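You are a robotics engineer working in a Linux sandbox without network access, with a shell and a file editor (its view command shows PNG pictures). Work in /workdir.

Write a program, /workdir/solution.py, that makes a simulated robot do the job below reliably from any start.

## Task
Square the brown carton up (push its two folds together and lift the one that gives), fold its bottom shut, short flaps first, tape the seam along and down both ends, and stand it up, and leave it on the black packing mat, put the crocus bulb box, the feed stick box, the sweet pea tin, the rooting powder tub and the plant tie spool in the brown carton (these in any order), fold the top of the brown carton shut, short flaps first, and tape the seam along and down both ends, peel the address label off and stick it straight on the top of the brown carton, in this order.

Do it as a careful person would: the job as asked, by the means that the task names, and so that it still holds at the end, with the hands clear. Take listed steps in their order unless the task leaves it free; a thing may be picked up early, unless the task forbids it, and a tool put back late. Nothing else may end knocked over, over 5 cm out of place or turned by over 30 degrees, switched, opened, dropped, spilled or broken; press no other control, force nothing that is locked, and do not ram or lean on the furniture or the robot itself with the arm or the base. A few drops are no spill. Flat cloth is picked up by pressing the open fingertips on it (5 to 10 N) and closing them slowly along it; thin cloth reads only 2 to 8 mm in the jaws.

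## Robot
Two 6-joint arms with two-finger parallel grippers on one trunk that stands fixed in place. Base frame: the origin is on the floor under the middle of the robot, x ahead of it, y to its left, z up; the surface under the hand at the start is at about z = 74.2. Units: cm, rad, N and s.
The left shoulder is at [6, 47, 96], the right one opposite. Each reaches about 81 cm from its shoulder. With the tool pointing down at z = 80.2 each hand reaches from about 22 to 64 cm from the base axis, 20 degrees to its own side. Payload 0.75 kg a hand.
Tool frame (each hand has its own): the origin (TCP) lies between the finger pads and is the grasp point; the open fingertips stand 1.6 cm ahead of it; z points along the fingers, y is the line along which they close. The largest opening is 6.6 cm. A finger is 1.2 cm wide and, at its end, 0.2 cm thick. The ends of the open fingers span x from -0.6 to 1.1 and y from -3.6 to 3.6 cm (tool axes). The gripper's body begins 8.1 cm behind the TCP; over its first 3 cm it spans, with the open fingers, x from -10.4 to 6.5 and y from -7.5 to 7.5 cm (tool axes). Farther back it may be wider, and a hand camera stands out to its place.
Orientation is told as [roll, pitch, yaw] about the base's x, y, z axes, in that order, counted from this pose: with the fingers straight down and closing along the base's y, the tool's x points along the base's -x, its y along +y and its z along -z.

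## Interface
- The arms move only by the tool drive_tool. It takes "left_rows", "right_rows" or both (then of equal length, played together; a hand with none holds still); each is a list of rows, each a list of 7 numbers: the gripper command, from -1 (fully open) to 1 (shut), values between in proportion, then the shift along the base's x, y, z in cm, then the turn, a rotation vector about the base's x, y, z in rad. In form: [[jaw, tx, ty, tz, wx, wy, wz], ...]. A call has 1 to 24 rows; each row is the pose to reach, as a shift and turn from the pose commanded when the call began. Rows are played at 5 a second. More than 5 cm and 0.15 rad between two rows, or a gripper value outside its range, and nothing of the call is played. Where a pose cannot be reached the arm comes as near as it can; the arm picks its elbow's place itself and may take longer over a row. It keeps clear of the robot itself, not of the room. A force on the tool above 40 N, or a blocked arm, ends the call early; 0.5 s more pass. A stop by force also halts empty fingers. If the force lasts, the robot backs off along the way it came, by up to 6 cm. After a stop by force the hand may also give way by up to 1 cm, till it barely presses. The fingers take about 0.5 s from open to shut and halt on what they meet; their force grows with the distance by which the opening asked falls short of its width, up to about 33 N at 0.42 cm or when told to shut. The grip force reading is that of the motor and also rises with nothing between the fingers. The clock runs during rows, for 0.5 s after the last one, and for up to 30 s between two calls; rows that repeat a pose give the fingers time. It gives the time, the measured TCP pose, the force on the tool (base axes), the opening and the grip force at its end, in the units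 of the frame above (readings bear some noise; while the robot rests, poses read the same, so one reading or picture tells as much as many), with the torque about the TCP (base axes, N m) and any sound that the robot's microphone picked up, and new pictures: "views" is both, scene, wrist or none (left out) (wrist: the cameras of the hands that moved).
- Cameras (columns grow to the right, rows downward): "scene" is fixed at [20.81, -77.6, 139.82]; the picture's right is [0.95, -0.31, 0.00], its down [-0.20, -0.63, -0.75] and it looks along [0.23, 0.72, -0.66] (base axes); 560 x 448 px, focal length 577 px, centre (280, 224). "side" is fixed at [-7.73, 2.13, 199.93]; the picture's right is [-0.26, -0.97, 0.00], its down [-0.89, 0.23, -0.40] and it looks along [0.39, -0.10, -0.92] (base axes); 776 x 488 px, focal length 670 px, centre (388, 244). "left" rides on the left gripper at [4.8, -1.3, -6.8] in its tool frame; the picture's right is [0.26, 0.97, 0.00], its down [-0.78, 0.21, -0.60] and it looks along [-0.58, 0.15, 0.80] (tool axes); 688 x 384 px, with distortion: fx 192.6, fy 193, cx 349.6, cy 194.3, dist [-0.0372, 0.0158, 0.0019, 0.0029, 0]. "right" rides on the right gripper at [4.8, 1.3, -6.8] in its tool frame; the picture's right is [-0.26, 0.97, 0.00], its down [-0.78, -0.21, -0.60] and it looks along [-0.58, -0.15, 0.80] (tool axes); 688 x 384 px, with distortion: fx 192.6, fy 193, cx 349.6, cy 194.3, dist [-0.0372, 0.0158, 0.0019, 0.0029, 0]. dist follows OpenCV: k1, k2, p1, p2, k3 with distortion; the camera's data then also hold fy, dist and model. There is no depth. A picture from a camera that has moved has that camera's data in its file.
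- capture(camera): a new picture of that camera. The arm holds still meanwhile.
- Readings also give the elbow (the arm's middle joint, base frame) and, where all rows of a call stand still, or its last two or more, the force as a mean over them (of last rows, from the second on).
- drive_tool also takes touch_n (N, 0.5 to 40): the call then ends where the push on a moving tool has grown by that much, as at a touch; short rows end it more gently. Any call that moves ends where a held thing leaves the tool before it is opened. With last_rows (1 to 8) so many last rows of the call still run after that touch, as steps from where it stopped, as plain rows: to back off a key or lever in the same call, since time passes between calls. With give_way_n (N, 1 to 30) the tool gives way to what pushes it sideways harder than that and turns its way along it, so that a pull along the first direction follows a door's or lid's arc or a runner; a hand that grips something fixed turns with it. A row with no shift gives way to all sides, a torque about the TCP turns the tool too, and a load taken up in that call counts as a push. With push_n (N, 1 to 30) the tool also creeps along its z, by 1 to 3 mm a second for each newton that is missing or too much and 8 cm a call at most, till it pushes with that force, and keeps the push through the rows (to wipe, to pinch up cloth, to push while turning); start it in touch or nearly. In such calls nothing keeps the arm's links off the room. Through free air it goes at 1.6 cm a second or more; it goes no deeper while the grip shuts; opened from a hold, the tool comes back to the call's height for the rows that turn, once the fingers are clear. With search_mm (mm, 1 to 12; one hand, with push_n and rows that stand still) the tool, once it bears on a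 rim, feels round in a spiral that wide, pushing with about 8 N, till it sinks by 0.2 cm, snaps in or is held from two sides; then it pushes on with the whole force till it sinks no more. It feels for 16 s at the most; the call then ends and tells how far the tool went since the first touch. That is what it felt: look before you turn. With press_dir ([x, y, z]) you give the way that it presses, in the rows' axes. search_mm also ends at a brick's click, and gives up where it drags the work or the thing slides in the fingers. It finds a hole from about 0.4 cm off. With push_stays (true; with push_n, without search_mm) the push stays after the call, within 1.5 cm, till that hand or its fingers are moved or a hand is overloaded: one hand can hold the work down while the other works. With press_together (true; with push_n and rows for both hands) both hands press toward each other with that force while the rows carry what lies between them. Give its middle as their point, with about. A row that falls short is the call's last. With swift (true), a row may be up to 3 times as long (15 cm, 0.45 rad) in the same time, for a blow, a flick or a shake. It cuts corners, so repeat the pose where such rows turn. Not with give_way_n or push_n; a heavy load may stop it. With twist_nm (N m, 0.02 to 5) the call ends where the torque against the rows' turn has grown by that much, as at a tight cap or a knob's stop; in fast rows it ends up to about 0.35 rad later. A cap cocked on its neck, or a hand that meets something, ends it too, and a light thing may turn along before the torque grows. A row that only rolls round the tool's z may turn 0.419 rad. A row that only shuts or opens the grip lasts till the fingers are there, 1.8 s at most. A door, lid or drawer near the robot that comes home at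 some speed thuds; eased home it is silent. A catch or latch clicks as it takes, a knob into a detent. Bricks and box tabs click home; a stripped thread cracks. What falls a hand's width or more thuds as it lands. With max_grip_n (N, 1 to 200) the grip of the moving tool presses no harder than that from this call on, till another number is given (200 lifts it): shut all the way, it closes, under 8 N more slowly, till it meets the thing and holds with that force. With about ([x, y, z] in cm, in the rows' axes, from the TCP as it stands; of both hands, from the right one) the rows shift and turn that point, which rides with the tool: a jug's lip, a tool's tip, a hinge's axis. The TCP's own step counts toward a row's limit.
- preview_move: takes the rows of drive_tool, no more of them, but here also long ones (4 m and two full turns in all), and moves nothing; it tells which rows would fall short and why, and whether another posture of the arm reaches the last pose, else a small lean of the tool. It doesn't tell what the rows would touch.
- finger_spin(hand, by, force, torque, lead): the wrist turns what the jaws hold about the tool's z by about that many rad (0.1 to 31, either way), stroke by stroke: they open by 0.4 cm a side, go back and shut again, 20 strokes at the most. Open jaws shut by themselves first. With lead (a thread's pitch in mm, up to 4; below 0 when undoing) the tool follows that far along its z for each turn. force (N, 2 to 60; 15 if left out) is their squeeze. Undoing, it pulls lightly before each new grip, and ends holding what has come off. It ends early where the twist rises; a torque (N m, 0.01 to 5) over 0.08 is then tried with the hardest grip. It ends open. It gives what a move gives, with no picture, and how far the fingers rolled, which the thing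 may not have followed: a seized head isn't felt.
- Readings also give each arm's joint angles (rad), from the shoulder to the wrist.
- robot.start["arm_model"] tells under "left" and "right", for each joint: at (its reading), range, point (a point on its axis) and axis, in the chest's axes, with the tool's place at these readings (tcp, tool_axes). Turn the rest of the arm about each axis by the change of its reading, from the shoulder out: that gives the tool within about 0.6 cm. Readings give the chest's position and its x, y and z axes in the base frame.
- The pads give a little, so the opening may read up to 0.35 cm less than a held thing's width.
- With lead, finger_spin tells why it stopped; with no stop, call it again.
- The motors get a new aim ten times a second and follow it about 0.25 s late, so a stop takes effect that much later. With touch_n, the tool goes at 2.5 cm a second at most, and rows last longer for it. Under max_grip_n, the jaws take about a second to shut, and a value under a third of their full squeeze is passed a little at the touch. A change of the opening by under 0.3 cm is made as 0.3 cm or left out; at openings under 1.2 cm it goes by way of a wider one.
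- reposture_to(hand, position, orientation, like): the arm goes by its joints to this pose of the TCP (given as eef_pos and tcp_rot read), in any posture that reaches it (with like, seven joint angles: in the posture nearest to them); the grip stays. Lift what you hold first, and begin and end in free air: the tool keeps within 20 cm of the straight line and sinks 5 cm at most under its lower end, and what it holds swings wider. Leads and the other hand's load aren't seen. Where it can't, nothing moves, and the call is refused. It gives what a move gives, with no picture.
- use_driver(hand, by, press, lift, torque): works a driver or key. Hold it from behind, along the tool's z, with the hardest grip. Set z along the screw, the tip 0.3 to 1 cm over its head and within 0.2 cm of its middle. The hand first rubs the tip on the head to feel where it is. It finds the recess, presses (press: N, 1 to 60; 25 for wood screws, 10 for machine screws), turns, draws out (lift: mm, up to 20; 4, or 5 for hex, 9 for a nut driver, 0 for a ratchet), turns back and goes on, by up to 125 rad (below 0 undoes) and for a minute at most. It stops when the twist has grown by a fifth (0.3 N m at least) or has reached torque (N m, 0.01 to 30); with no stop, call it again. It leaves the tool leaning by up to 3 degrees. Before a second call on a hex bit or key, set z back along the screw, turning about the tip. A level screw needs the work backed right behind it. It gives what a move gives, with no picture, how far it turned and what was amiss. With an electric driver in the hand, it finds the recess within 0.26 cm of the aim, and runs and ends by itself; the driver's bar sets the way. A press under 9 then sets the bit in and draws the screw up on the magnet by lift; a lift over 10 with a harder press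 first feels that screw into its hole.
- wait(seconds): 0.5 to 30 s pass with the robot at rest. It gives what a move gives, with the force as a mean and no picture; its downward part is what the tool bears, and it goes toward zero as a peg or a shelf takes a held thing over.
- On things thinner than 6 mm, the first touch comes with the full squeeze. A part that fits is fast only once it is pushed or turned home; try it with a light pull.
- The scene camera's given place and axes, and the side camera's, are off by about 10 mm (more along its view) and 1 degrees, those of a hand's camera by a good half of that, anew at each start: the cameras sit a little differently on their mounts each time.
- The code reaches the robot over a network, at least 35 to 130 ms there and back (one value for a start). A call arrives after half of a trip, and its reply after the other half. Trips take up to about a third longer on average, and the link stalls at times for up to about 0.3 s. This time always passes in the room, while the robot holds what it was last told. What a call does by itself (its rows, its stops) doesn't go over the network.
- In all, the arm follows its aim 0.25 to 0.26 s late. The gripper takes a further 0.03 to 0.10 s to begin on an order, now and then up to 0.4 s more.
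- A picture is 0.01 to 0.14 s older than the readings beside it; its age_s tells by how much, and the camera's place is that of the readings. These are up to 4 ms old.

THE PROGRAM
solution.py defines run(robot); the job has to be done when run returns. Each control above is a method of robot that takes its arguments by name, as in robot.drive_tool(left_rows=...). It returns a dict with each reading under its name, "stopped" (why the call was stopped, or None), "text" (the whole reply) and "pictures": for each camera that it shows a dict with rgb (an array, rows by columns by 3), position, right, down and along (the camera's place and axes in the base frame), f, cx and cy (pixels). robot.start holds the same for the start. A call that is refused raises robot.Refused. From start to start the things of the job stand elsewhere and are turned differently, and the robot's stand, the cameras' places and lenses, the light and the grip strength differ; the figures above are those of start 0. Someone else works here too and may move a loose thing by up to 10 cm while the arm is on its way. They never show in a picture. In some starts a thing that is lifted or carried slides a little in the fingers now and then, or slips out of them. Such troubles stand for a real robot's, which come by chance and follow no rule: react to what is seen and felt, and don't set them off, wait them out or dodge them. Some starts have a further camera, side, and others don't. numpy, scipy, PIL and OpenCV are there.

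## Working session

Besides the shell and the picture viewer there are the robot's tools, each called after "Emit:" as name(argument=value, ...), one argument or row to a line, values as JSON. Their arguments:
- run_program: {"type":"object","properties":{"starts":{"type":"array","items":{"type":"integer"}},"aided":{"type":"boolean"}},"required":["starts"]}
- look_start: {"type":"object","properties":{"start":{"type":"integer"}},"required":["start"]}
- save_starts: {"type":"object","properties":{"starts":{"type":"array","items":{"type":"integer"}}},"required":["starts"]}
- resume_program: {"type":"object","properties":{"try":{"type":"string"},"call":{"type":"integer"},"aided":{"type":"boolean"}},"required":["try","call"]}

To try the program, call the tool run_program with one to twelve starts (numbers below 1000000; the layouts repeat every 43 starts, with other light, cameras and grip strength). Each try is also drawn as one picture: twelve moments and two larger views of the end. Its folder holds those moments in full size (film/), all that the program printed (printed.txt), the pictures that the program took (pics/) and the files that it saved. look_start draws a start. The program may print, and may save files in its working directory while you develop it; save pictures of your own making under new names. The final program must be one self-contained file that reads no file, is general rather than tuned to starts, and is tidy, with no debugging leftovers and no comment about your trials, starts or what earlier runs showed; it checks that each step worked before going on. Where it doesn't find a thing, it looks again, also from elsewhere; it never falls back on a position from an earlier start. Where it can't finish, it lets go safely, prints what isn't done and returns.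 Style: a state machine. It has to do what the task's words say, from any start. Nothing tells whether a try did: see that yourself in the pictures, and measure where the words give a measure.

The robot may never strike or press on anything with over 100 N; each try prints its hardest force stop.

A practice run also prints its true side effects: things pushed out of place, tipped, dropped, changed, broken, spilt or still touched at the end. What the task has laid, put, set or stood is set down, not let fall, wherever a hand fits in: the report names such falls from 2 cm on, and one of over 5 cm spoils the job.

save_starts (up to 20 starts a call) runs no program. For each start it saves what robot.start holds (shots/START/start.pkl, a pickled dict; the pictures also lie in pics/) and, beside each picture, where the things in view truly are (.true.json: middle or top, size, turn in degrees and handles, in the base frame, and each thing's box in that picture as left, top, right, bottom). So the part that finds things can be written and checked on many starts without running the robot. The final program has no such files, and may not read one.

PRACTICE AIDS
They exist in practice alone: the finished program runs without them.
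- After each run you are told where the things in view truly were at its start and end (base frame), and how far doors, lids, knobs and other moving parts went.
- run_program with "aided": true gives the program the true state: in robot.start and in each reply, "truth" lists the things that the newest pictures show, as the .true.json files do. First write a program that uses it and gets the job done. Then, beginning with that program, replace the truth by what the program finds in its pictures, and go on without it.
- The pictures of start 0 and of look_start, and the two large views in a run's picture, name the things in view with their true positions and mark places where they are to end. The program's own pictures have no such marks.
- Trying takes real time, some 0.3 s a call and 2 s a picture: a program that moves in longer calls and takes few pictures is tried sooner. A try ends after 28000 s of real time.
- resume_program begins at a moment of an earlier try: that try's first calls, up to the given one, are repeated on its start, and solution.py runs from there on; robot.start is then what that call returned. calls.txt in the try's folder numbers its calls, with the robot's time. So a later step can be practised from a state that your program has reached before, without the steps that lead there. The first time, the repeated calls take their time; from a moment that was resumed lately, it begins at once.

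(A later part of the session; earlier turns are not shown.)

```bash
cd /workdir; cat src/50_vision.py src/60_things.py
```

```text
# ---------------------------------------------------------------------------- vision

COLOURS = {
    'table': [(123, 137, 110), (150, 166, 135), (100, 112, 92), (72, 84, 66), (168, 174, 148)],
    'twine': [(78, 117, 69), (50, 76, 40), (94, 145, 85)],
    'dark': [(90, 94, 98), (60, 60, 62), (28, 28, 28), (138, 144, 152), (115, 114, 114), (70, 76, 90)],
    'pale': [(238, 242, 240), (212, 226, 238), (192, 190, 180), (160, 158, 150), (222, 220, 208)],
    'card': [(239, 209, 162), (207, 179, 139), (243, 236, 190), (220, 208, 171), (175, 142, 105),
             (140, 112, 80), (105, 83, 60), (205, 165, 118), (72, 56, 40), (255, 254, 210), (255, 254, 230)],
    'tape': [(205, 146, 65), (229, 168, 88), (164, 112, 50), (238, 187, 108), (120, 80, 34)],
    'yellow': [(130, 115, 48), (179, 159, 62), (235, 222, 105), (235, 234, 152), (210, 195, 85)],
    'red': [(200, 78, 71), (235, 95, 84), (220, 114, 110), (229, 143, 142), (150, 60, 52), (255, 160, 155)],
    'purple': [(143, 116, 185), (162, 126, 214), (99, 78, 133), (74, 56, 100), (197, 176, 226)],
    'blue': [(93, 134, 206), (59, 88, 141), (141, 174, 224), (50, 75, 118)],
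}
LEVELS = 48


def colour_table():
    """For each of LEVELS^3 colours, how likely it is each of the named ones."""
    def lab(rgb):
        return cv2.cvtColor(np.float32(rgb)[None] / 255, cv2.COLOR_RGB2Lab)[0] * np.float32([0.5, 1, 1])
    steps = (np.arange(LEVELS) + 0.5) * 256 / LEVELS
    grid = lab(np.stack(np.meshgrid(steps, steps, steps, indexing='ij'), -1).reshape(-1, 3))
    distances = np.array([np.linalg.norm(grid[:, None] - lab(samples), axis=2).min(1) for samples in COLOURS.values()])
    odds = np.exp((distances.min(0) - distances) / 1.5)
    return dict(zip(COLOURS, odds / odds.sum(0)))


LIKELY = colour_table()


def colour_cast(views):
    """Gains that give the table, the greenest large thing in one camera's views, its usual hue."""
    grid = np.stack(np.meshgrid(np.arange(28, 60.0), np.arange(-50, 45.0), [TABLE_Z]), -1).reshape(-1, 3)
    colours = np.vstack([view.sample(cv2.blur(view.rgb, (5, 5)), grid)[0] for view in views]) + 1.0
    colours = colours[(colours[:, 1] > 70) & (colours[:, 1] < 190)]
    if len(colours) < 50:
        return np.ones(3)
    green = np.log(colours) @ [-0.5, 1, -0.5]
    gains = COLOURS['table'][0] / np.median(colours[green > np.quantile(green, 0.6)], 0)
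    return gains / gains[1]


def evidence(view, palette):
    """For each pixel how well it fits the palette {colour: -1 to 1}; colours not named count -1."""
    if view.colours is None:
        rgb = cv2.GaussianBlur(view.rgb, (0, 0), 0.7)
        levels = np.minimum(rgb * np.where(rgb[..., 1:2] < 250, view.gains, 1) * (LEVELS / 256), LEVELS - 1)
        view.colours = levels.astype(int) @ [LEVELS ** 2, LEVELS, 1]
    return sum(LIKELY[name] * palette.get(name, -1) for name in COLOURS)[view.colours]


class Silhouettes:
    """Sums one view's evidence over outlines, for many candidate poses at a time, in square cm."""

    def __init__(self, view, palette, ignore=()):
        self.view = view
        rays = view.own_rays(np.stack(np.meshgrid(*map(np.arange, view.size[::-1])), -1))
        world = rays @ view.axes.T
        before_wall = world[..., 0] * (view.place[2] - TABLE_Z) < -world[..., 2] * (BACK_WALL - view.place[0])
        hidden = np.zeros(view.size, np.uint8)
        for corners in ignore:
            view.cover(hidden, corners)
        weight = rays[..., 2] ** 3 / view.matrix[0, 0] ** 2 * (view.open & before_wall & (hidden == 0))
        self.sums = [np.pad(np.cumsum(image, 1), ((0, 0), (1, 1))) for image in (weight * evidence(view, palette), weight)]

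    def __call__(self, faces, rows_wanted, layers=1):
        """faces: candidates x faces x 4 corners x 3. Gives the evidence and, if asked, the area in view."""
        height, width = self.view.size
        corners = self.view.homogeneous(faces)
        top, bottom = 0, height
        if corners[..., 2].min() > 0.5:
            v = corners[..., 1] / corners[..., 2]
            top, bottom = int(np.clip(v.min(), 0, height)), int(np.clip(v.max() + 1, 0, height))
        stride = max(1, (bottom - top) // rows_wanted)
        rows = np.arange(top + stride // 2, bottom, stride)
        lines = np.cross(corners, np.roll(corners, -1, 2))
        lines *= np.sign((lines[:, :, :1] * corners[:, :, 2:3]).sum(-1, keepdims=True))
        a, b, c = np.moveaxis(lines, (3, 2), (0, 1))[:, :, :, None]
        a = np.where(np.abs(a) < 1e-6, 1e-6, a)
        cuts = np.float32(-b / a) * np.float32(rows)[:, None] + np.float32(0.5 - c / a)
        starts = np.where(a > 0, cuts, 0).max(0).clip(0, width)
        ends = np.sort(np.where(a < 0, cuts, width).min(0).clip(starts, width))
        starts = np.sort(starts)
        starts[..., 1:] = np.maximum(starts[..., 1:], ends[..., :-1])
        limits = np.stack([ends, starts])
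        index = limits.astype(int)
        share, index = limits - index, index + rows[:, None] * (width + 2)
        scale = stride * ((faces.mean((1, 2)) - self.view.place) ** 2).sum(1)
        totals = [(sums.take(index) * (1 - share) + sums.take(index + 1) * share).sum((2, 3)) for sums in self.sums[:layers]]
        return np.array([(total[0] - total[1]) * scale for total in totals])


BACK_WALL = 82.0


def fit(views, palettes, shapes, guess, spread, ignore=(), rounds=16):
    """Fit a model's outlines to the views by the cross-entropy method.

    shapes(candidates) gives the faces of each part of the model; palettes has the parts' colours.
    Returns the best candidate, by how much each part then stands out (0 to 1), and its area in view.
    """
    parts = [[Silhouettes(view, palette, ignore) for view in views] for palette in palettes]
    guess, spread, rng = vec(*guess), vec(*spread), np.random.default_rng(0)
    count = 16 + 8 * len(guess)
    weights = np.log(count // 4 + 0.5) - np.log(np.arange(count // 4) + 1)
    weights /= weights.sum()
    mean, scatter = np.zeros(len(guess)), np.eye(len(guess))
    for turn in range(rounds):
        noise = rng.normal(size=(count * (3 if turn == 0 else 1) // 2, len(guess))) @ np.linalg.cholesky(scatter).T
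        tries = mean + np.vstack([noise, -noise])
        scores = sum(judge(faces, 30 + 8 * turn)[0] for judges, faces in zip(parts, shapes(guess + tries * spread))
                     for judge in judges) - 0.15 * (tries ** 2).sum(1)
        steps = tries[np.argsort(-scores)[:len(weights)]] - mean
        mean, scatter = mean + weights @ steps, 0.3 * scatter + 0.7 * (steps.T * weights) @ steps
    best = guess + mean * spread
    contrasts, areas = [], []
    for judges, faces in zip(parts, shapes(best[None])):
        grown = np.concatenate([faces + 1.2 * azimuth(angle) for angle in range(0, 360, 60)], 1)
        inner, outer = (sum(judge(outline, 200, 2)[:, 0] for judge in judges) for outline in (faces, grown))
        contrasts.append((inner[0] / (inner[1] + 1) - (outer[0] - inner[0]) / (outer[1] - inner[1] + 1)) / 2)
        areas.append(inner[1])
    return best, np.array(contrasts), np.array(areas)


def likely_places(views, palettes, heights, size, box, taken, count):
    """The free places in box (x0, x1, y0, y1) round which, seen from above, most of the colours show."""
    xs, ys = np.arange(box[0], box[1], 0.5), np.arange(box[2], box[3], 0.5)
    score = 0
    for palette, z in zip(palettes, heights):
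        grid = np.stack(np.meshgrid(xs, ys, [z], indexing='ij'), -1).reshape(-1, 3)
        total, seen = np.zeros(len(grid)), np.full(len(grid), 0.5)
        for view in views:
            values, visible = view.sample(evidence(view, {max(palette, key=palette.get): 1}), grid)
            total[visible] += values + 1
            seen[visible] += 1
        for solid in taken:
            total[solid.distance(grid * [1, 1, 0] + (TABLE_Z + 0.6) * Z) < 0.5] = 0
        score = score + np.log(cv2.GaussianBlur((total / seen).reshape(len(xs), -1), (0, 0), size / 1.5) + 0.02)
    places = []
    for _ in range(count):
        i, j = np.unravel_index(score.argmax(), score.shape)
        places.append(vec(xs[i], ys[j]))
        score[np.hypot(xs[:, None] - xs[i], ys - ys[j]) < size] = -np.inf
    return places


def block(x, y, z):
    """The six faces of a box with the given ranges."""
    ring = ((0, 0), (0, 1), (1, 1), (1, 0))
    return np.array([[(x[k], y[i], z[j]) for i, j in ring] for k in (0, 1)]
                    + [[(x[i], y[k], z[j]) for i, j in ring] for k in (0, 1)]
                    + [[(x[i], y[j], z[k]) for i, j in ring] for k in (0, 1)], float)


def drum(radius, z, sides=8):
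    """Faces that cover an upright cylinder with the range z."""
    rim = np.array([azimuth(360 * k / sides) for k in range(sides)]) * radius * (1 + 1.6 / sides ** 2)
    half = sides // 2
    return np.array([rim[[k, k + 1, -k - 2, -k - 1]] + height * Z for k in range(half - 1) for height in z]
                    + [rim[[k, k + half, k + half, k]] + np.outer(np.repeat(z, 2), Z) for k in range(half)])


def posed(faces, poses):
    """Faces (one set, or one for each pose) turned and shifted by poses (x, y, yaw, ...)."""
    x, y, yaw = (poses[:, k, None, None] for k in range(3))
    u, v, w = np.moveaxis(faces, -1, 0)
    return np.stack([x + cos(yaw) * u - sin(yaw) * v, y + sin(yaw) * u + cos(yaw) * v, w + 0 * x], -1)


# ---------------------------------------------------------------------------- the things

CARD = dict(card=1, tape=1, yellow=0)


class Thing:
    """A thing made of parts (palette, faces in its own axes), and the pose (x, y, yaw) it was last seen at."""

    slack = (8,)                        # degrees of doubt in its angles for each cm in its place

    def __init__(self, name, size, parts, period=180.0, middle=(0, 0), least=0.4):
        self.name, self.size, self.period, self.middle, self.least = name, vec(*size), period, vec(*middle, 0), least
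        self.palettes, self.faces = zip(*parts)
        self.pose, self.base, self.least_area = None, TABLE_Z, 0.4 * size[0] * size[1]

    @property
    def axes(self):
        return about(Z, self.pose[2])

    @property
    def centre(self):
        return vec(*self.pose[:2], self.base + self.size[2] / 2) + self.axes @ self.middle

    def shapes(self, poses):
        return [posed(faces + self.base * Z, poses) for faces in self.faces]

    def solid(self):
        return Solid(self.centre, self.size, self.axes, round=not self.period)

    def refine(self, views, guess, spread, **options):
        """The pose near the guess that fits best, and how well: above 1 if it is the thing."""
        pose, contrasts, areas = fit(views, self.palettes, self.shapes, guess, spread * vec(1, 1, *self.slack), **options)
        return pose, min(contrasts.min() / self.least, areas.max() / self.least_area)

    def track(self, views, guess=None, spread=1.0, **options):
        """Look for the thing near a guess, by default where it was; True if it is seen there."""
        pose, quality = self.refine(views, self.pose if guess is None else guess, spread, **options)
        if quality > 1:
            self.pose = pose
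        return quality > 1

    def find(self, views, box, taken=()):
        """Look for the thing anywhere in the box (x0, x1, y0, y1), except on the taken solids."""
        heights = [self.base + faces[..., 2].max() for faces in self.faces]
        best = (None, 0.0)
        for place in likely_places(views, self.palettes, heights, min(self.size[:2]), box, taken, 3):
            for yaw in np.arange(0, self.period or 1, 60):
                trial = self.refine(views, (*(place - about(Z, yaw)[:2] @ self.middle), yaw), 2, rounds=8)
                best = max(best, trial, key=lambda result: result[1])
            if best[1] > 1.3:
                break
        return best[1] > 0.5 and self.track(views, (*best[0][:2], wrap(best[0][2], self.period or 1)), 0.6)


def printed_box(name, colour, size):
    faces = block((-size[0] / 2, size[0] / 2), (-size[1] / 2, size[1] / 2), (0, size[2]))
    return Thing(name, size, [({colour: 1, 'pale': 0.3, 'dark': 0}, faces)])


def goods():
    """What goes into the carton, in the order of packing."""
    return [printed_box('feed stick box', 'yellow', (10, 4.5, 2.4)),
            printed_box('crocus bulb box', 'purple', (9, 5.5, 4)),
            printed_box('sweet pea tin', 'blue', (7.5, 5, 2.2)),
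            Thing('rooting powder tub', (4.4, 4.4, 4), [(dict(red=1), drum(2.2, (3.2, 4)))], period=0),
            Thing('plant tie spool', (4.5, 4.5, 4), [(dict(card=1), drum(2.25, (3.7, 4))),
                                                     (dict(twine=1, card=0), drum(2.0, (0.3, 3.7)))], period=0, least=0.25)]


class TapeGun(Thing):
    """The gun as it lies on its side. Its origin is the roller and its handle points along -x."""

    HUB = vec(-10.3, 6.35, 0)

    def __init__(self):
        red = np.concatenate([block((-29.2, -16.3), (2.55, 4.55), (1.5, 4.45)), drum(3.6, (5.3, 5.5), 12) + self.HUB])
        super().__init__('tape gun', (31, 5.6, 5.6), [(dict(red=1), red)], period=360, middle=(-14, 2), least=0.5)
        self.least_area = 35

    def solid(self):
        hub = vec(*self.pose[:2], self.centre[2]) + self.axes @ self.HUB
        return Solids([super().solid(), Solid(hub, (11.2, 11.2, 5.6), round=True)])


def packing_mat():
    mat = Thing('mat', (30, 44, 0.2), [(dict(dark=1, card=0.3), block((-15, 15), (-22, 22), (0, 0.2))[5:])], least=0.2)
    mat.slack = (0.5,)
    return mat


def address_label():
    faces = block((-5.7, 5.7), (-3.8, 3.8), (0, 7.5))[5:]
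    return Thing('label', (11.4, 7.6, 7.5), [(dict(pale=1, dark=-0.6), faces)])


def flat_carton():
    """Its x runs from the bottom flaps to the top flaps; its two folds lie at the ends of y."""
    faces = np.concatenate([block((-12.55, 12.55), (-18.2, 18.2), (0.2, 1.1)), block((-5, 5), (-18.6, 18.6), (0.2, 1.1))])
    return Thing('carton', (25, 37, 1.3), [(CARD, faces)], least=0.5)


class Tube(Thing):
    """The carton on its front wall. Its pose is that wall's, and the angle at which the end walls rise."""

    slack = (3, 6)

    def __init__(self):
        super().__init__('carton', (25, 30, 16), [(CARD, None)], least=0.55)

    def shapes(self, poses):
        rise = 15.35 * (np.outer(sin(poses[:, 3]), Z) - np.outer(cos(poses[:, 3]), Y))
        ring = np.stack([0 * rise + 11.2 * Y, 0 * rise - 11.2 * Y, rise - 11.2 * Y, rise + 11.2 * Y], 1) + (MAT_Z + 0.2) * Z
        ahead = np.roll(ring, 1, 1)
        return [posed(np.stack([ring - 12.55 * X, ring + 12.55 * X, ahead + 12.55 * X, ahead - 12.55 * X], 2), poses)]

    @property
    def back_wall(self):
        return vec(*self.pose[:2], MAT_Z + 0.2) + self.axes @ (15.35 * vec(0, -cos(self.pose[3]), sin(self.pose[3])))

    def solid(self):
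        return Solid(at_height((self.back_wall[:2] + self.pose[:2]) / 2, 82), (25, 23 + 15 * abs(cos(self.pose[3])), 16), self.axes)


HALF_LENGTH, HALF_WIDTH, FLAP = 11.35, 7.85, 7.5
UPRIGHT_RIM, UPTURNED_RIM = 84.6, 91.8


class Carton(Thing):
    """The carton as it stands. Its pose also has its skew and how far its four upper flaps lean in.

    Its own axes are e along the seam, n across it, and z; the flaps are those at +e, -e, +n and -n.
    """

    def __init__(self, rim, pose):
        super().__init__('carton', (2 * HALF_LENGTH, 2 * HALF_WIDTH, rim - TABLE_Z), [(CARD, None)], least=0.5)
        self.rim, self.pose = rim, vec(*pose)

    @property
    def e(self):
        return azimuth(self.pose[2])

    @property
    def n(self):
        return azimuth(self.pose[2] + 90)

    @property
    def flaps(self):
        return self.pose[4:]

    @property
    def slack(self):
        return (3, 3, *np.where(self.flaps == 90, 0, 10))

    def at(self, s=0.0, n=0.0, up=0.0):
        """A point told from the middle of the rim."""
        return vec(*self.pose[:2], self.rim + up) + s * self.e + n * self.n

    def shapes(self, poses):
        body = block((-HALF_LENGTH, HALF_LENGTH), (-HALF_WIDTH, HALF_WIDTH), (MAT_Z + 0.1, self.rim))
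        faces = list(np.repeat(body[:4 if self.rim == UPTURNED_RIM else 5, None], len(poses), 1))
        for angle, out, far, half, up in zip(poses[:, 4:].T, (X, -X, Y, -Y), (11.25, 11.25, 7.75, 7.75),
                                             (7.15, 7.15, 10.65, 10.65), (0, 0, 0.35, 0.35)):
            ends = out * far + (self.rim + up) * Z + np.outer([1, -1, -1, 1], np.cross(Z, out)) * half
            faces.append(ends + (np.outer(cos(angle), Z) - np.outer(sin(angle), out))[:, None] * vec(0, 0, FLAP, FLAP)[:, None])
        faces = np.stack(faces, 1)
        faces[..., 0] += faces[..., 1] * sin(poses[:, 3, None, None])
        return [posed(faces, poses)]

    def solid(self):
        points = (self.shapes(self.pose[None])[0].reshape(-1, 3) - self.at()) @ self.axes
        low, high = points.min(0), points.max(0)
        return Solid(self.at() + self.axes @ (low + high) / 2, high - low, self.axes)
```

```bash
cd /workdir; sed -n 1,60p src/40_cameras.py | head -5; grep -n "def \|^class " src/40_cameras.py; cat dev/ov.py dev/lb.py; ls dev | tail -80 | tr '\n' ' '
```

```text
# ---------------------------------------------------------------------------- cameras

TABLE_Z, MAT_Z = 74.0, 74.2
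STAND = Solid((0, 0, 76), (41, 120, 12))
FINGER_HULL = np.array([[x, y, z] for xs, ys, z in (((-.75, .75), (-.1, .4), 1.75), ((-4.5, 2.9), (-.1, 4), -8.1))
9:class View:
12:    def __init__(self, name, picture, arms):
23:    def homogeneous(self, points):
26:    def pixels(self, points):
30:    def own_rays(self, pixels):
34:    def on_level(self, pixels, z):
39:    def sample(self, image, points):
46:    def cover(self, mask, corners):
54:    def mask_robot(self):
70:class Eyes:
73:    def __init__(self, robot):
85:    def look(self, *names):
90:    def prepare(self, views):
97:    def put(self, view):
109:    def calibrate(self, views):
145:def features(view):
155:def matches(a, b, rays_a, descriptors_a, rays_b, descriptors_b):
175:def feature_tracks(views):
192:def sum_by(index, values):
198:def triangulate(point_of, places, rays):
204:def bundle_step(points, point_of, places, rays, focal, links, prior, total, tolerance):
def corner(h,C,Rc,al,cam,f=0,out=0):
    s=SG[h]; e,n,u=Rc.T; k=s*(11.35*e-7.85*n); d=-s*unit(e-n); al=rad(al)
    return C+k+d*(3.3-out-0.6*abs(np.sin(al))),frame(d*np.cos(al)-u*np.sin(al),u*cam),-f*unit(k)
def overpath(c,psi,to,land,sg,d=7.0):
    C0=V(c[0],c[1],92.1-d); C1=V(to[0],to[1],74.2+d); M=V(min(to[0],c[0],38)-1,(c[1]+to[1])/2,94.5); R0_=Rz(rad(psi)); ax=unit(R0_@V(1,-1,0))
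    turn=rad(land-(psi-90))
    up=[(C0+(M-C0)*[t*t,t*t,t],R0_,1,t) for t in np.linspace(0,1,9)]
    roll=[(M,rotv(ax*f*sg)@R0_,np.cos(f),1) for f in np.linspace(0,np.pi,31)[1:]]
    down=[(C1+(M-C1)*[t*t,t*t,t],Rz(turn*(1-t))@roll[-1][1],-1,t) for t in np.linspace(1,0,13)[1:]]
    return up,roll,down
def turnover(b,c,e,to,N=10,dbg=True):
    L,R=b.L,b.R; psi=np.degrees(np.arctan2(e[1],e[0])); up,roll,down=overpath(c,psi,to,-135,1); pitch={L:(30,10,35),R:(30,10,40)}
    def W(a,C,Rc,k,t,f=N,out=0,dz=0):
        a0,am,a1=pitch[a]; al=a0 if k>0 else a1
        return corner(a.h,C+dz*Z,Rc,k*(al+(am-al)*t),1,f,out)
    def both(fn,**kw):
        ok=b.play({a:[(a.jaw,p-Rt@TIP,Rt,F) for p,Rt,F in fn(a)] for a in (L,R)},**{'free':False,**kw})
        if dbg: b.snap('scene'); t=b.T('brown carton'); print(b.n,t and (t['centre'],t['yaw'],t['tilt']),'gap %.2f'%norm(L.at()-R.at()),L.F,R.F)
        return ok
    travel(b,{a:(*W(a,*up[0],0,6)[:2],TIP,-1) for a in (L,R)}); b.settle([L,R])
    both(lambda a:[W(a,*up[0],0,o) for o in (4,2,1.2,0.6,0.2)]+[W(a,*up[0],f) for f in (2,5,8,N,N)])
    both(lambda a:[W(a,*x) for x in up[1:]]); both(lambda a:[W(a,*x) for x in roll[:15]]); both(lambda a:[W(a,*x) for x in roll[15:]])
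    both(lambda a:[W(a,*x) for x in down[:-1]]+[W(a,*down[-1],dz=z) for z in (0.5,0,-0.4,-0.8,-0.8)])
    both(lambda a:[W(a,*down[-1],f,o,z) for f,o,z in ((5,0,-0.4),(0,0,0),(0,1,0),(0,3,0),(0,5,1),(0,7,4),(0,8,8),(0,8,12),(0,8,16))],free=True)
def upright(b,yaw):
    b.snap('side'); t=b.T('brown carton inside')
    if not t or t["top"][2]>80 or abs(t["yaw"])==90: 
        t=b.T('brown carton')
        if not t or t['centre'][2]<77: print('no truth'); return V(38,-10,84.6),azim(yaw),azim(yaw+90)
        e=azim(t['yaw']); c=V(*t['centre'][:2],84.6)-7.67*np.cross(Z,e); e=e*np.sign(e@azim(yaw)); return c,e,np.cross(Z,e)
    e=azim(t['yaw']); e=e*np.sign(e@azim(yaw)); return V(*t['top'][:2],84.6),e,np.cross(Z,e)
def splay(b,c,e,n,to=75):
    L,R=b.L,b.R; out={L:n,R:-n}
    def W(a,t,f=0,up=0):
        o=out[a]; m=o*np.cos(rad(t))-Z*np.sin(rad(t))
        return c+7.5*o+5.5*(o*np.sin(rad(t))+Z*np.cos(rad(t)))-0.6*m+up*Z,leaning(o,40,o),f*m
    travel(b,{a:(*W(a,-25,0,6)[:2],TIP,1) for a in (L,R)}); b.settle([L,R])
    b.play({a:a.line([W(a,-25),W(a,-10,1)]+[W(a,t,2) for t in np.linspace(0,to,9)],1.5,off=TIP) for a in (L,R)},free=False)
    b.snap('side','scene'); b.show('pressed')
    b.play({a:a.line([W(a,to-20,0,1),W(a,20,0,3),W(a,20,0,9)],2,off=TIP) for a in (L,R)})
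    b.snap('side','scene'); b.show('free'); b.wait(10); b.snap('side'); b.show('later')
def gather(b,c,e,n,tos=(7.3,6.3,5.3)):
    L,R=b.L,b.R; out={L:n,R:-n}
    def W(a,r,z,f=0): o=out[a]; return c+(r+0.6)*o+z*Z,leaning(o,25,o),-f*o
    travel(b,{a:(*W(a,15,9)[:2],TIP,1) for a in (L,R)})
    b.play({a:a.line([W(a,14,4.5),W(a,11,4.5)],2,off=TIP) for a in (L,R)})
    for r in tos:
        b.play({a:a.line([W(a,r+1,4.8,2),W(a,r,5,2)],1.2,off=TIP) for a in (L,R)},free=False); b.wait(2); b.snap('side'); b.show('pushed')
        b.play({a:a.line([W(a,11,5)],2,off=TIP) for a in (L,R)}); b.snap('side'); b.show('free')
    b.play({a:a.line([W(a,13,14)],2,off=TIP) for a in (L,R)})
def swing(b,c,e,to,psi):
    R=b.R; p0=np.degrees(np.arctan2(e[1],e[0]))
    def W(t,z=0):
        ee=azim(p0+(psi-p0)*t); n=np.cross(Z,ee)
        return c+(V(*to,c[2])-c)*t-11.2*ee+z*Z,leaning(-n,12,n)
    travel(b,{R:(*W(0,10),TIP,-0.5)}); b.go(R,W(0,-0.3)[0],fix=1); b.jaws({R:1},2)
    b.play({R:R.line([W(t,-0.2) for t in np.linspace(0,1,13)],2,off=TIP)},free=False)
    b.jaws({R:-0.3}); b.rel(R,11*Z)
def shift(b,c,e,to,psi,N=8):
    L,R=b.L,b.R; p0=np.degrees(np.arctan2(e[1],e[0])); lean={L:28,R:28}
    def W(a,t,f=N,out=0,up=0):
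        ee=azim(p0+(psi-p0)*t); o=np.cross(Z,ee)*(1 if a is L else -1)
        Rt=leaning(unit(o-ee),34,o) if a is L else leaning(o,26,o)
        return c+(V(*to,c[2])-c)*t+o*(8.4+out)-4*ee+(up-2.5)*Z,Rt,-f*o
    def both(steps,**kw): b.play({a:[(a.jaw,p-Rt@TIP,Rt,F) for p,Rt,F in (W(a,*x) for x in steps)] for a in (L,R)},**kw)
    if R.gq[4]<0:
        p,Rt,_=W(R,0,0,8,16); reposture(b,R,p,Rt,1)
    travel(b,{a:(*W(a,0,0,3,4)[:2],TIP,1 if a is L else -1) for a in (R,L)})
    both([(0,0,2.5,1),(0,0,1.5),(0,0,0.7),(0,2),(0,N),(0,N)]+[(t,) for t in np.linspace(0,1,16)[1:]]+[(1,),(1,2),(1,0,1),(1,0,3,1),(1,0,5,5)],free=False)
    b.snap('side'); b.show('shifted')
def flat(az,pitch): d=azim(az); return leaning(-d,90-pitch,np.cross(Z,d))
base0.py bot0.py bot1.py bot2.py bot3.py cam.py e1.py e10.py e11.py e12.py e13.py e14.py e15.py e16.py e17.py e18.py e19.py e2.py e20.py e21.py e22.py e23.py e24.py e25.py e26.py e27.py e28.py e29.py e3.py e30.py e31.py e32.py e33.py e34.py e35.py e36.py e37.py e38.py e39.py e4.py e40.py e41.py e42.py e43.py e44.py e45.py e46.py e47.py e48.py e49.py e5.py e6.py e7.py e8.py e9.py fl.py gun.py kin.py lb.py ov.py plan.py sq.py tp.py wrap.py 
```

Emit:
run_program(
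  starts=[9],
  aided=true,
)

```text
start 9: the program ran to its end; ended at 208 s after 118 calls; force stops 0; side effects: sw carton right bottom is still touched; sw gun is still touched; sw carton back bottom is still touched; sw carton front bottom is still touched; picture: runs/091_start9/film.png
truly, at the start (base frame, cm): brown carton middle [43.5, 0.5, 74.4], turned -90.0 degrees; black packing mat top [43.5, -7.0, 74.2], turned 90.0 degrees; crocus bulb box middle [34.0, 24.7, 76.0], turned 116.0 degrees; brown carton inside top [39.0, 0.5, 82.0], turned -90.0 degrees; feed stick box middle [46.3, 31.3, 75.2], turned -90.0 degrees; sweet pea tin middle [55.9, 26.1, 75.1], turned -70.0 degrees; rooting powder tub middle [63.9, 21.2, 76.0], turned -90.0 degrees; plant tie spool middle [64.1, 12.9, 76.0], turned -165.0 degrees; address label middle [66.5, -17.0, 81.5], turned -90.0 degrees; brown carton back bottom flap middle [34.6, -14.5, 75.3], turned to 0.0 degrees (shut 90.0, open 0.0); brown carton back wall middle [43.5, -14.5, 75.3], turned to 178.0 degrees (shut 90.0, open 0.0); brown carton front bottom flap middle [34.6, 0.5, 74.4], turned to 0.0 degrees (shut 90.0, open 0.0); brown carton left bottom flap middle [35.0, 4.0, 75.0], turned to 0.0 degrees (shut 90.0, open 0.0); brown carton left wall middle [43.5, 4.0, 75.0], turned to 2.0 degrees (shut 90.0, open 0.0); brown carton back top flap middle [52.4, -14.5, 75.3], turned to 0.0 degrees (shut 90.0, open 0.0); brown carton front top flap middle [52.4, 0.5, 74.4], turned to 0.0 degrees (shut 90.0, open 0.0)
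truly, at the end (base frame, cm): brown carton middle [46.5, 0.7, 86.8], turned 151.0 degrees; black packing mat top [43.5, -7.0, 74.2], turned 90.0 degrees; crocus bulb box middle [34.0, 24.7, 76.0], turned 116.0 degrees; brown carton inside top [42.8, -6.0, 91.3], turned 151.0 degrees; feed stick box middle [46.3, 31.3, 75.2], turned -90.0 degrees; sweet pea tin middle [55.9, 26.1, 75.1], turned -70.0 degrees; rooting powder tub middle [63.9, 21.2, 76.0], turned -90.0 degrees; plant tie spool middle [64.1, 12.9, 76.0], turned -165.0 degrees; address label middle [66.5, -17.0, 81.5], turned -90.0 degrees; brown carton right bottom flap middle [36.0, -2.4, 91.3], turned to 93.9 degrees (shut 90.0, open 0.0); red tape gun middle [47.8, -35.9, 77.2], turned 7.0 degrees; brown carton back bottom flap middle [38.1, -13.2, 95.6], turned to -13.5 degrees (shut 90.0, open 0.0); brown carton right wall middle [32.7, -0.5, 86.8], turned to 87.4 degrees (shut 90.0, open 0.0); brown carton back wall middle [38.5, -12.4, 86.8], turned to 92.6 degrees (shut 90.0, open 0.0); brown carton front bottom flap middle [44.7, -2.6, 91.9], turned to 90.3 degrees (shut 90.0, open 0.0); brown carton left bottom flap middle [49.1, -9.3, 91.5], turned to 90.7 degrees (shut 90.0, open 0.0)
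truly, parts that move: brown carton back bottom flap turns from 90 (shut) to 0 (open) degrees: 0 at the start, -13.5 to 1.6 on the way, -13.5 at the end; brown carton back wall turns from 90 (shut) to 0 (open) degrees: 178 at the start, 46.5 to 178 on the way, 92.6 at the end; brown carton front bottom flap turns from 90 (shut) to 0 (open) degrees: 0 at the start, -0.1 to 90.4 on the way, 90.3 at the end; brown carton left bottom flap turns from 90 (shut) to 0 (open) degrees: 0 at the start, 0 to 154.5 on the way, 90.7 at the end; brown carton left wall turns from 90 (shut) to 0 (open) degrees: 2 at the start, 2 to 133.5 on the way, 87.4 at the end; brown carton back top flap turns from 90 (shut) to 0 (open) degrees: 0 at the start, -1.7 to 1.7 on the way, -1 at the end; brown carton front top flap turns from 90 (shut) to 0 (open) degrees: 0 at the start, 0 to 0.8 on the way, 0.8 at the end; brown carton left top flap turns from 90 (shut) to 0 (open) degrees: 0 at the start, 0 to 0 on the way, 0 at the end
] w5.3 r[ 0.4 -0.6 -0.1] F[ 1 -2 -3] w6.6 _[41.3 -9.  74.9] y-90 t1 bbf0 bw112 lbf0 lw67 rw67
#49 92 l[ 0.2  0.2 -0.2] F[ 5 -3 -5] w5.3 r[0.4 0.1 1.3] F[ 1 -1 17] w6.6 _[41.2 -8.8 74.9] y-90 t3 bbf0 bw86 lbf0 lw93 rw93
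#51 132 l[-0.  -0.   0.1] F[ 5 -3 -3] w5.3 r[0.1 0.3 0.6] F[-4 -6  3] w6.6 _[40.9 -9.2 74.4] y-89 t0 bbf0 bw46 lw133 rbf0 rw133
#57 see carton [ 40.1 -10.8   0.6  88.2] q1.6 moved 1.3 _[ 40.6 -10.5  74.4] y-89 t0 bbf0 bw91 lbf0 lw88 rbf0 rw88
== #57 t93 stand_on_top
#63 gripped l[-0.1  0.   0. ] F[ 2 -1  1] w6.6 r[ 0.1  0.2 -0. ] F[0 2 0] w0.2 _[ 40.7 -10.4  74.4] y-89 t0 bbf0 bw91 fbf0 lbf0 lw88 rbf0 rw88
#67 down l[-0.2  0.1 -0. ] F[ 3 -2  0] w6.6 r[0.1 0.1 0.4] F[0 1 9] w0.2 _[45.8 -5.1 86.8] y135 t90 bbf0 bw92 lbf0 lw87 rbf0 rw87
== #69 t119 fold_short_flaps
#73 see carton [ 39.7 -10.6 -45.8   1.2   1.2   4.    4.9   2.6] q1.5 moved 0.7 carton off [0.3 0.5 0.8]_[45.7 -5.1 86.8] y135 t90 bbf0 bw92 fbf0 lbf0 lw87 rbf0 rw87
#78 pinched l[ 0.1 -0.1  0.2] F[-2  2 -1] w6.6 r[-0.1 -0.3 -0.5] F[2 2 3] w1.9 _[45.9 -5.6 86.8] y131 t90 bbf-1 bw88 fbf0 lbf154 lw91 rbf0
#85 see carton [ 40.5 -12.  -49.9  -1.2 128.    2.8   5.3  -0.2] q1.6 moved 1.6 carton off [0.  0.5 0.9]_[46.7 -6.7 86.8] y131 t90 bbf-1 bw90 fbf0 lbf88 lw89 rbf0 rw89
#90 pinched l[ 0.  -0.1  0.1] F[-3  3  0] w6.6 r[-0.4 -0.3 -1.1] F[4 8 2] w2.1 _[46.6 -6.4 86.8] y135 t90 bbf-1 bw92 fbf0 rbf155 rw87
#97 see carton [ 39.8 -11.2 -45.3   0.6  90.   85.1   2.7   0.5] q1.6 moved 1.0 carton off [0.4 0.5 1.3]_[45.8 -5.6 86.8] y136 t90 bbf-1 bw92 fbf0 lbf88 lw87 rbf90 rw87
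== #97 t167 seal
#101 right down l[ 3.1  2.4 -0.4] F[13  0 -1] w0.0 r[-0.8 -0.5 -0.9] F[-6 -4 15] w6.5 _[48.5 -3.  86.8] y135 t90 bbf1 bw92 fbf8 lbf88 lw87 rbf90
#102 down l[ 0.   0.4 -0.7] F[ 3 -1 13] w0.0 r[-0.6 -0.4 -0.9] F[-6 -3 13] w6.5 _[47.7 -2.  86.8] y135 t90 bbf1 bw87 fbf90 lbf90 lw92 rbf90 rw92
#106 held l[ 0.1  0.3 -0.1] F[-1  0 16] w6.5 r[ 0.1 -0.1 -0.5] F[6 4 0] w6.5 _[46.5  0.7 86.8] y151 t90 bbf-12 bw92 fbf90 lbf90 rbf93 rw87
#110 see carton [ 42.4  -6.2 -31.7   2.4  90.   90.   90.   90. ] q1.6 moved 5.6 carton off [0.2 0.4 2.7]_[46.5  0.7 86.8] y151 t90 bbf-13 bw92 fbf90 lbf90 rbf93 rw87
#115 see tape gun [ 61.9 -40.    6. ] q1.2 moved 0.6 None
#118 gun l[ 0.1  0.3 -0.2] F[ 1 -1 18] w6.4 r[-0.1  0.1 -0. ] F[-2  1  7] w2.7 _[46.5  0.7 86.8] y151 t90 bbf-13 bw92 fbf90 lbf90 rbf93 rw87
Traceback Failed the tape gun is not in the hand [('seal', 1382), ('take_gun', 1455), ('check', 29)]
end #118 t208 real 173
```

```bash
cd /workdir; head -20 runs/091_start9/printed.txt | cut -c1-220; ls runs/091_start9 runs/091_start9/film; cat dev/fl.py | head -120
```

```text
== #0 t0 survey
== #27 t26 square_up
#31 see carton [42.9 -7.3 -0.6] q1.8 moved 0.2 _[43.5  0.5 74.4] y-90 t0 bw178 lbf0 lw2 rbf0 rw2
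#41 touch 36.96 l[0.1 0.  0.1] F[-7 11  4] w5.3 r[0.2 0.2 0.2] F[-3 -6 -1] w6.6 _[43.5  0.4 74.4] y-90 t0 bw178 lbf0 lw2 rbf0 rw2
#42 flat 36.86 h 0.61 l[ 0.3 -0.1  0.2] F[7 3 0] w5.3 r[ 0.1  0.1 -0. ] F[ 6 -4 -5] w6.6 _[41.   0.3 74.6] y-90 t1 bbf0 bw178 lbf0 lw2 rbf0 rw2
#47 f16 0.70 l[ 0.1 -0.5  0.5] F[ 0 13  2] w5.3 r[0.1 0.5 0.1] F[  1 -13  -3] w6.6 _[40.9 -0.2 74.6] y-90 t1 bbf0 bw156 lbf0 lw23 rbf0 rw23
#48 70 l[0.3 0.2 0. ] F[-4  6  2] w5.3 r[ 0.4 -0.6 -0.1] F[ 1 -2 -3] w6.6 _[41.3 -9.  74.9] y-90 t1 bbf0 bw112 lbf0 lw67 rw67
#49 92 l[ 0.2  0.2 -0.2] F[ 5 -3 -5] w5.3 r[0.4 0.1 1.3] F[ 1 -1 17] w6.6 _[41.2 -8.8 74.9] y-90 t3 bbf0 bw86 lbf0 lw93 rw93
#51 132 l[-0.  -0.   0.1] F[ 5 -3 -3] w5.3 r[0.1 0.3 0.6] F[-4 -6  3] w6.6 _[40.9 -9.2 74.4] y-89 t0 bbf0 bw46 lw133 rbf0 rw133
#57 see carton [ 40.1 -10.8   0.6  88.2] q1.6 moved 1.3 _[ 40.6 -10.5  74.4] y-89 t0 bbf0 bw91 lbf0 lw88 rbf0 rw88
== #57 t93 stand_on_top
#63 gripped l[-0.1  0.   0. ] F[ 2 -1  1] w6.6 r[ 0.1  0.2 -0. ] F[0 2 0] w0.2 _[ 40.7 -10.4  74.4] y-89 t0 bbf0 bw91 fbf0 lbf0 lw88 rbf0 rw88
#67 down l[-0.2  0.1 -0. ] F[ 3 -2  0] w6.6 r[0.1 0.1 0.4] F[0 1 9] w0.2 _[45.8 -5.1 86.8] y135 t90 bbf0 bw92 lbf0 lw87 rbf0 rw87
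== #69 t119 fold_short_flaps
#73 see carton [ 39.7 -10.6 -45.8   1.2   1.2   4.    4.9   2.6] q1.5 moved 0.7 carton off [0.3 0.5 0.8]_[45.7 -5.1 86.8] y135 t90 bbf0 bw92 fbf0 lbf0 lw87 rbf0 rw87
#78 pinched l[ 0.1 -0.1  0.2] F[-2  2 -1] w6.6 r[-0.1 -0.3 -0.5] F[2 2 3] w1.9 _[45.9 -5.6 86.8] y131 t90 bbf-1 bw88 fbf0 lbf154 lw91 rbf0
#85 see carton [ 40.5 -12.  -49.9  -1.2 128.    2.8   5.3  -0.2] q1.6 moved 1.6 carton off [0.  0.5 0.9]_[46.7 -6.7 86.8] y131 t90 bbf-1 bw90 fbf0 lbf88 lw89 rbf0 rw89
#90 pinched l[ 0.  -0.1  0.1] F[-3  3  0] w6.6 r[-0.4 -0.3 -1.1] F[4 8 2] w2.1 _[46.6 -6.4 86.8] y135 t90 bbf-1 bw92 fbf0 rbf155 rw87
#97 see carton [ 39.8 -11.2 -45.3   0.6  90.   85.1   2.7   0.5] q1.6 moved 1.0 carton off [0.4 0.5 1.3]_[45.8 -5.6 86.8] y136 t90 bbf-1 bw92 fbf0 lbf88 lw87 rbf90 rw87
== #97 t167 seal
runs/091_start9:
calls.txt
film
film.png
fit031_carton.png
fit057_carton.png
fit073_carton.png
fit085_carton.png
fit097_carton.png
fit110_carton.png
fit115_tape.png
pics
printed.txt
solution.py
states.pkl

runs/091_start9/film:
00_0s.png
01_20s.png
02_44s.png
03_50s.png
04_71s.png
05_93s.png
06_105s.png
07_122s.png
08_146s.png
09_164s.png
10_187s.png
11_208s.png
import os; DRY=os.getcwd().endswith('/tmp')
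def cframe(b,yaw):
    b.snap('side','scene') if False else b.snap('side')
    ws={n:b.T('brown carton %s wall'%n) for n in ('left','right','back')}; ws['front']=b.T('brown carton')
    if ws['left'] and ws['right'] and ws['left']['centre'][2]>77: l,r=V(*ws['left']['centre']),V(*ws['right']['centre']); c=(l+r)/2; e=unit((l-r)*[1,1,0])
    elif ws['back'] and ws['front'] and ws['back']['centre'][2]>77: c=(V(*ws['back']['centre'])+ws['front']['centre'])/2; e=Rz(rad(ws['front']['yaw']))@X
    else: print('no truth'); return b.mem['c']
    e=e*np.sign(e@Rz(rad(yaw))@X)
    return c+5*Z,e,np.cross(Z,e)
def leaning(out,deg,x): return frame(-Z*np.cos(rad(deg))-out*np.sin(rad(deg)),x)
def onflap(h,out,t,r,Rt,deep=0):
    m=out*np.cos(rad(t))+Z*np.sin(rad(t))
    return h+r*(-out*np.sin(rad(t))+Z*np.cos(rad(t)))+(0.6*abs(Rt[:,0]@m)+0.18-deep)*m
def azim(d): return V(np.cos(rad(d)),np.sin(rad(d)),0)
def fold(b,a,h,out,xdir,swing=O,lean=42,short=True,hold=3,dbg=False,shut=2.1,t0=0):
    al=rad(24); face=-out*np.cos(al)+Z*np.sin(al); Rv=rotv(np.cross(Z,swing))@frame(-Z,xdir); N=7 if short else 13
    def Rt(l): return rotv(np.cross(out,Z)*rad(l))@Rv
    off=V(0,-np.sign(Rv[:,1]@out)*3.5,1.6)
    def P(i,u): return h-out*i+Z*u
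    def edge(t,f,up=0): return P(7.5*np.sin(rad(t)),7.5*np.cos(rad(t))+up)-2.5*face,None,-N*f*(Z+0.2*out)
    def run(wps,tag):
        b.play({a:a.line(wps,1.0,off=off)},free=False)
        if dbg: b.snap('side'); b.show(tag); print(a.at(off)-a.want(off),a.felt())
    travel(b,{a:(edge(t0-5,0,3)[0],Rt(lean),off,-1)})
    b.go(a,edge(t0,0,1)[0],off=off,fix=1)
    run([edge(t0,0),edge(t0+2,0.5)],0); run([edge(12,1)],12); run([edge(20,1),edge(30,0.8)],30)
    run([edge(t,0.6) for t in (40,50,60)],60)
    run([(P(5.4,1.5),Rt(lean*0.7),-N*0.7*Z),(P(5.4,0.7),Rt(10 if short else 25)),(P(5.4,0.1),Rt(0 if short else 20))],90)
    if short:
        b.play({a:a.line([(P(4.2,-3.0),rotv(np.cross(Z,xdir)*rad(10))@Rv)],1.5,off=off)},free=False); b.jaws({a:jaw_for(shut)})
        if dbg: b.snap('side'); b.show('squeezed')
    b.wait(hold)
    if short: b.jaws({a:jaw_for(5.5)}); b.rel(a,12*Z,F=O)
    else: b.play({a:a.line([(P(3.5,3.5),None,O),(P(3,7),Rt(30)),(P(6,11),Rt(30))],2,off=off)})
def press_both(b,c,e,n,at=-5,lean=40,N=18):
    L=b.L; Rt=leaning(-e,lean,Z); p=c+at*e+0.55*Z
    travel(b,{L:(p+8*Z,Rt,TIP,-1)},skip=('carton',))
    b.go(L,p+5*Z,step=1.5,free=False); b.go(L,p,F=-N*Z,step=1,free=False,say=1); print(L.felt())
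def needlean(h,p,toward,least=0,far=57.8):
    for l in range(least,61,2):
        if norm(p+21.6*(Z*np.cos(rad(l))+toward*np.sin(rad(l)))-SH[h])<far: break
    return l
def gapof(b,paths):
    B=[np.array([arm_balls(a.h,v[3],hand_balls(3.3*(1-v[0]))) for v in a.plan(r)]) for a,r in paths.items()]; k=min(map(len,B)); B=[x[:k] for x in B]
    D=np.linalg.norm(B[0][:,:,None,:3]-B[1][:,None,:,:3],axis=-1)-B[0][:,:,None,3]-B[1][:,None,:,3]
    if DRY: print([(round(d.min(),1),*map(int,np.unravel_index(d.argmin(),d.shape))) for d in D])
    return D.min((1,2))
SPIN=-20
def close_long(b,c,e,n,t0=-45,dbg=True):
    L,R=b.L,b.R; out={L:n,R:-n}; jaw={L:1,R:-1}
    d=0.64*n-0.77*e; Rt={L:leaning(d,50,-0.77*n-0.64*e)@Rz(rad(SPIN)),R:leaning(-n,24,-n)}
    def W(a,t,f=0,up=0,back=0):
        o=out[a]; m=o*np.cos(rad(t))+Z*np.sin(rad(t)); k=np.clip((t-40)/45,0,1)
        p=c+0.35*Z+7.7*o+(5.3-0.8*k)*(Z*np.cos(rad(t))-o*np.sin(rad(t)))+0.5*m+up*Z+back*o+e*(-2.2*k if a is L else 1.2*k)
        return p-Rt[a]@TIP,Rt[a],-f*m
    def both(steps,tag,**kw):
        paths={a:[(jaw[a],*W(a,*x)) for x in steps] for a in (L,R)}; print('gap',gapof(b,paths).min())
        b.play(paths,**kw)
        if dbg: b.snap('side'); b.show(tag); print([(a.at()-a.want(),a.felt()) for a in (L,R)])
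    travel(b,{a:(*W(a,t0,0,4,3)[:2],O,jaw[a]) for a in (R,L)}); b.settle([L,R])
    both([(t0,0,2,2),(t0,0,0.5,1)]+[(t,2) for t in np.arange(t0,41,8)],40,free=False)
    both([(t,f) for t,f in zip(np.linspace(46,90,8),np.linspace(4,12,8))]+[(90,12)]*2,90,free=False)
    b.play({R:R.line([(R.want()+2.5*e,None)],1.5,off=TIP),L:[(1,*W(L,*x)) for x in [(88,8),(86,4),(80,0),(70,0,0.5),(60,0,1,1),(50,0,2,2)]]},free=(L,))
    Rp=leaning(-e,48,-Z); p=c-5*e+0.55*Z
    b.play({L:L.line([(p+6.5*Z+2*n,Rp)],jaw=-1,off=TIP)}); b.go(L,p+2.5*Z+n,step=1.5,F=-2*Z,free=False); b.go(L,p,F=-16*Z,step=1,free=False,say=1)
    b.play({R:R.line([(R.want(),None,O),(R.want()+5*Z-3*n,None)],off=TIP)}); b.snap('side'); b.show('held')
```

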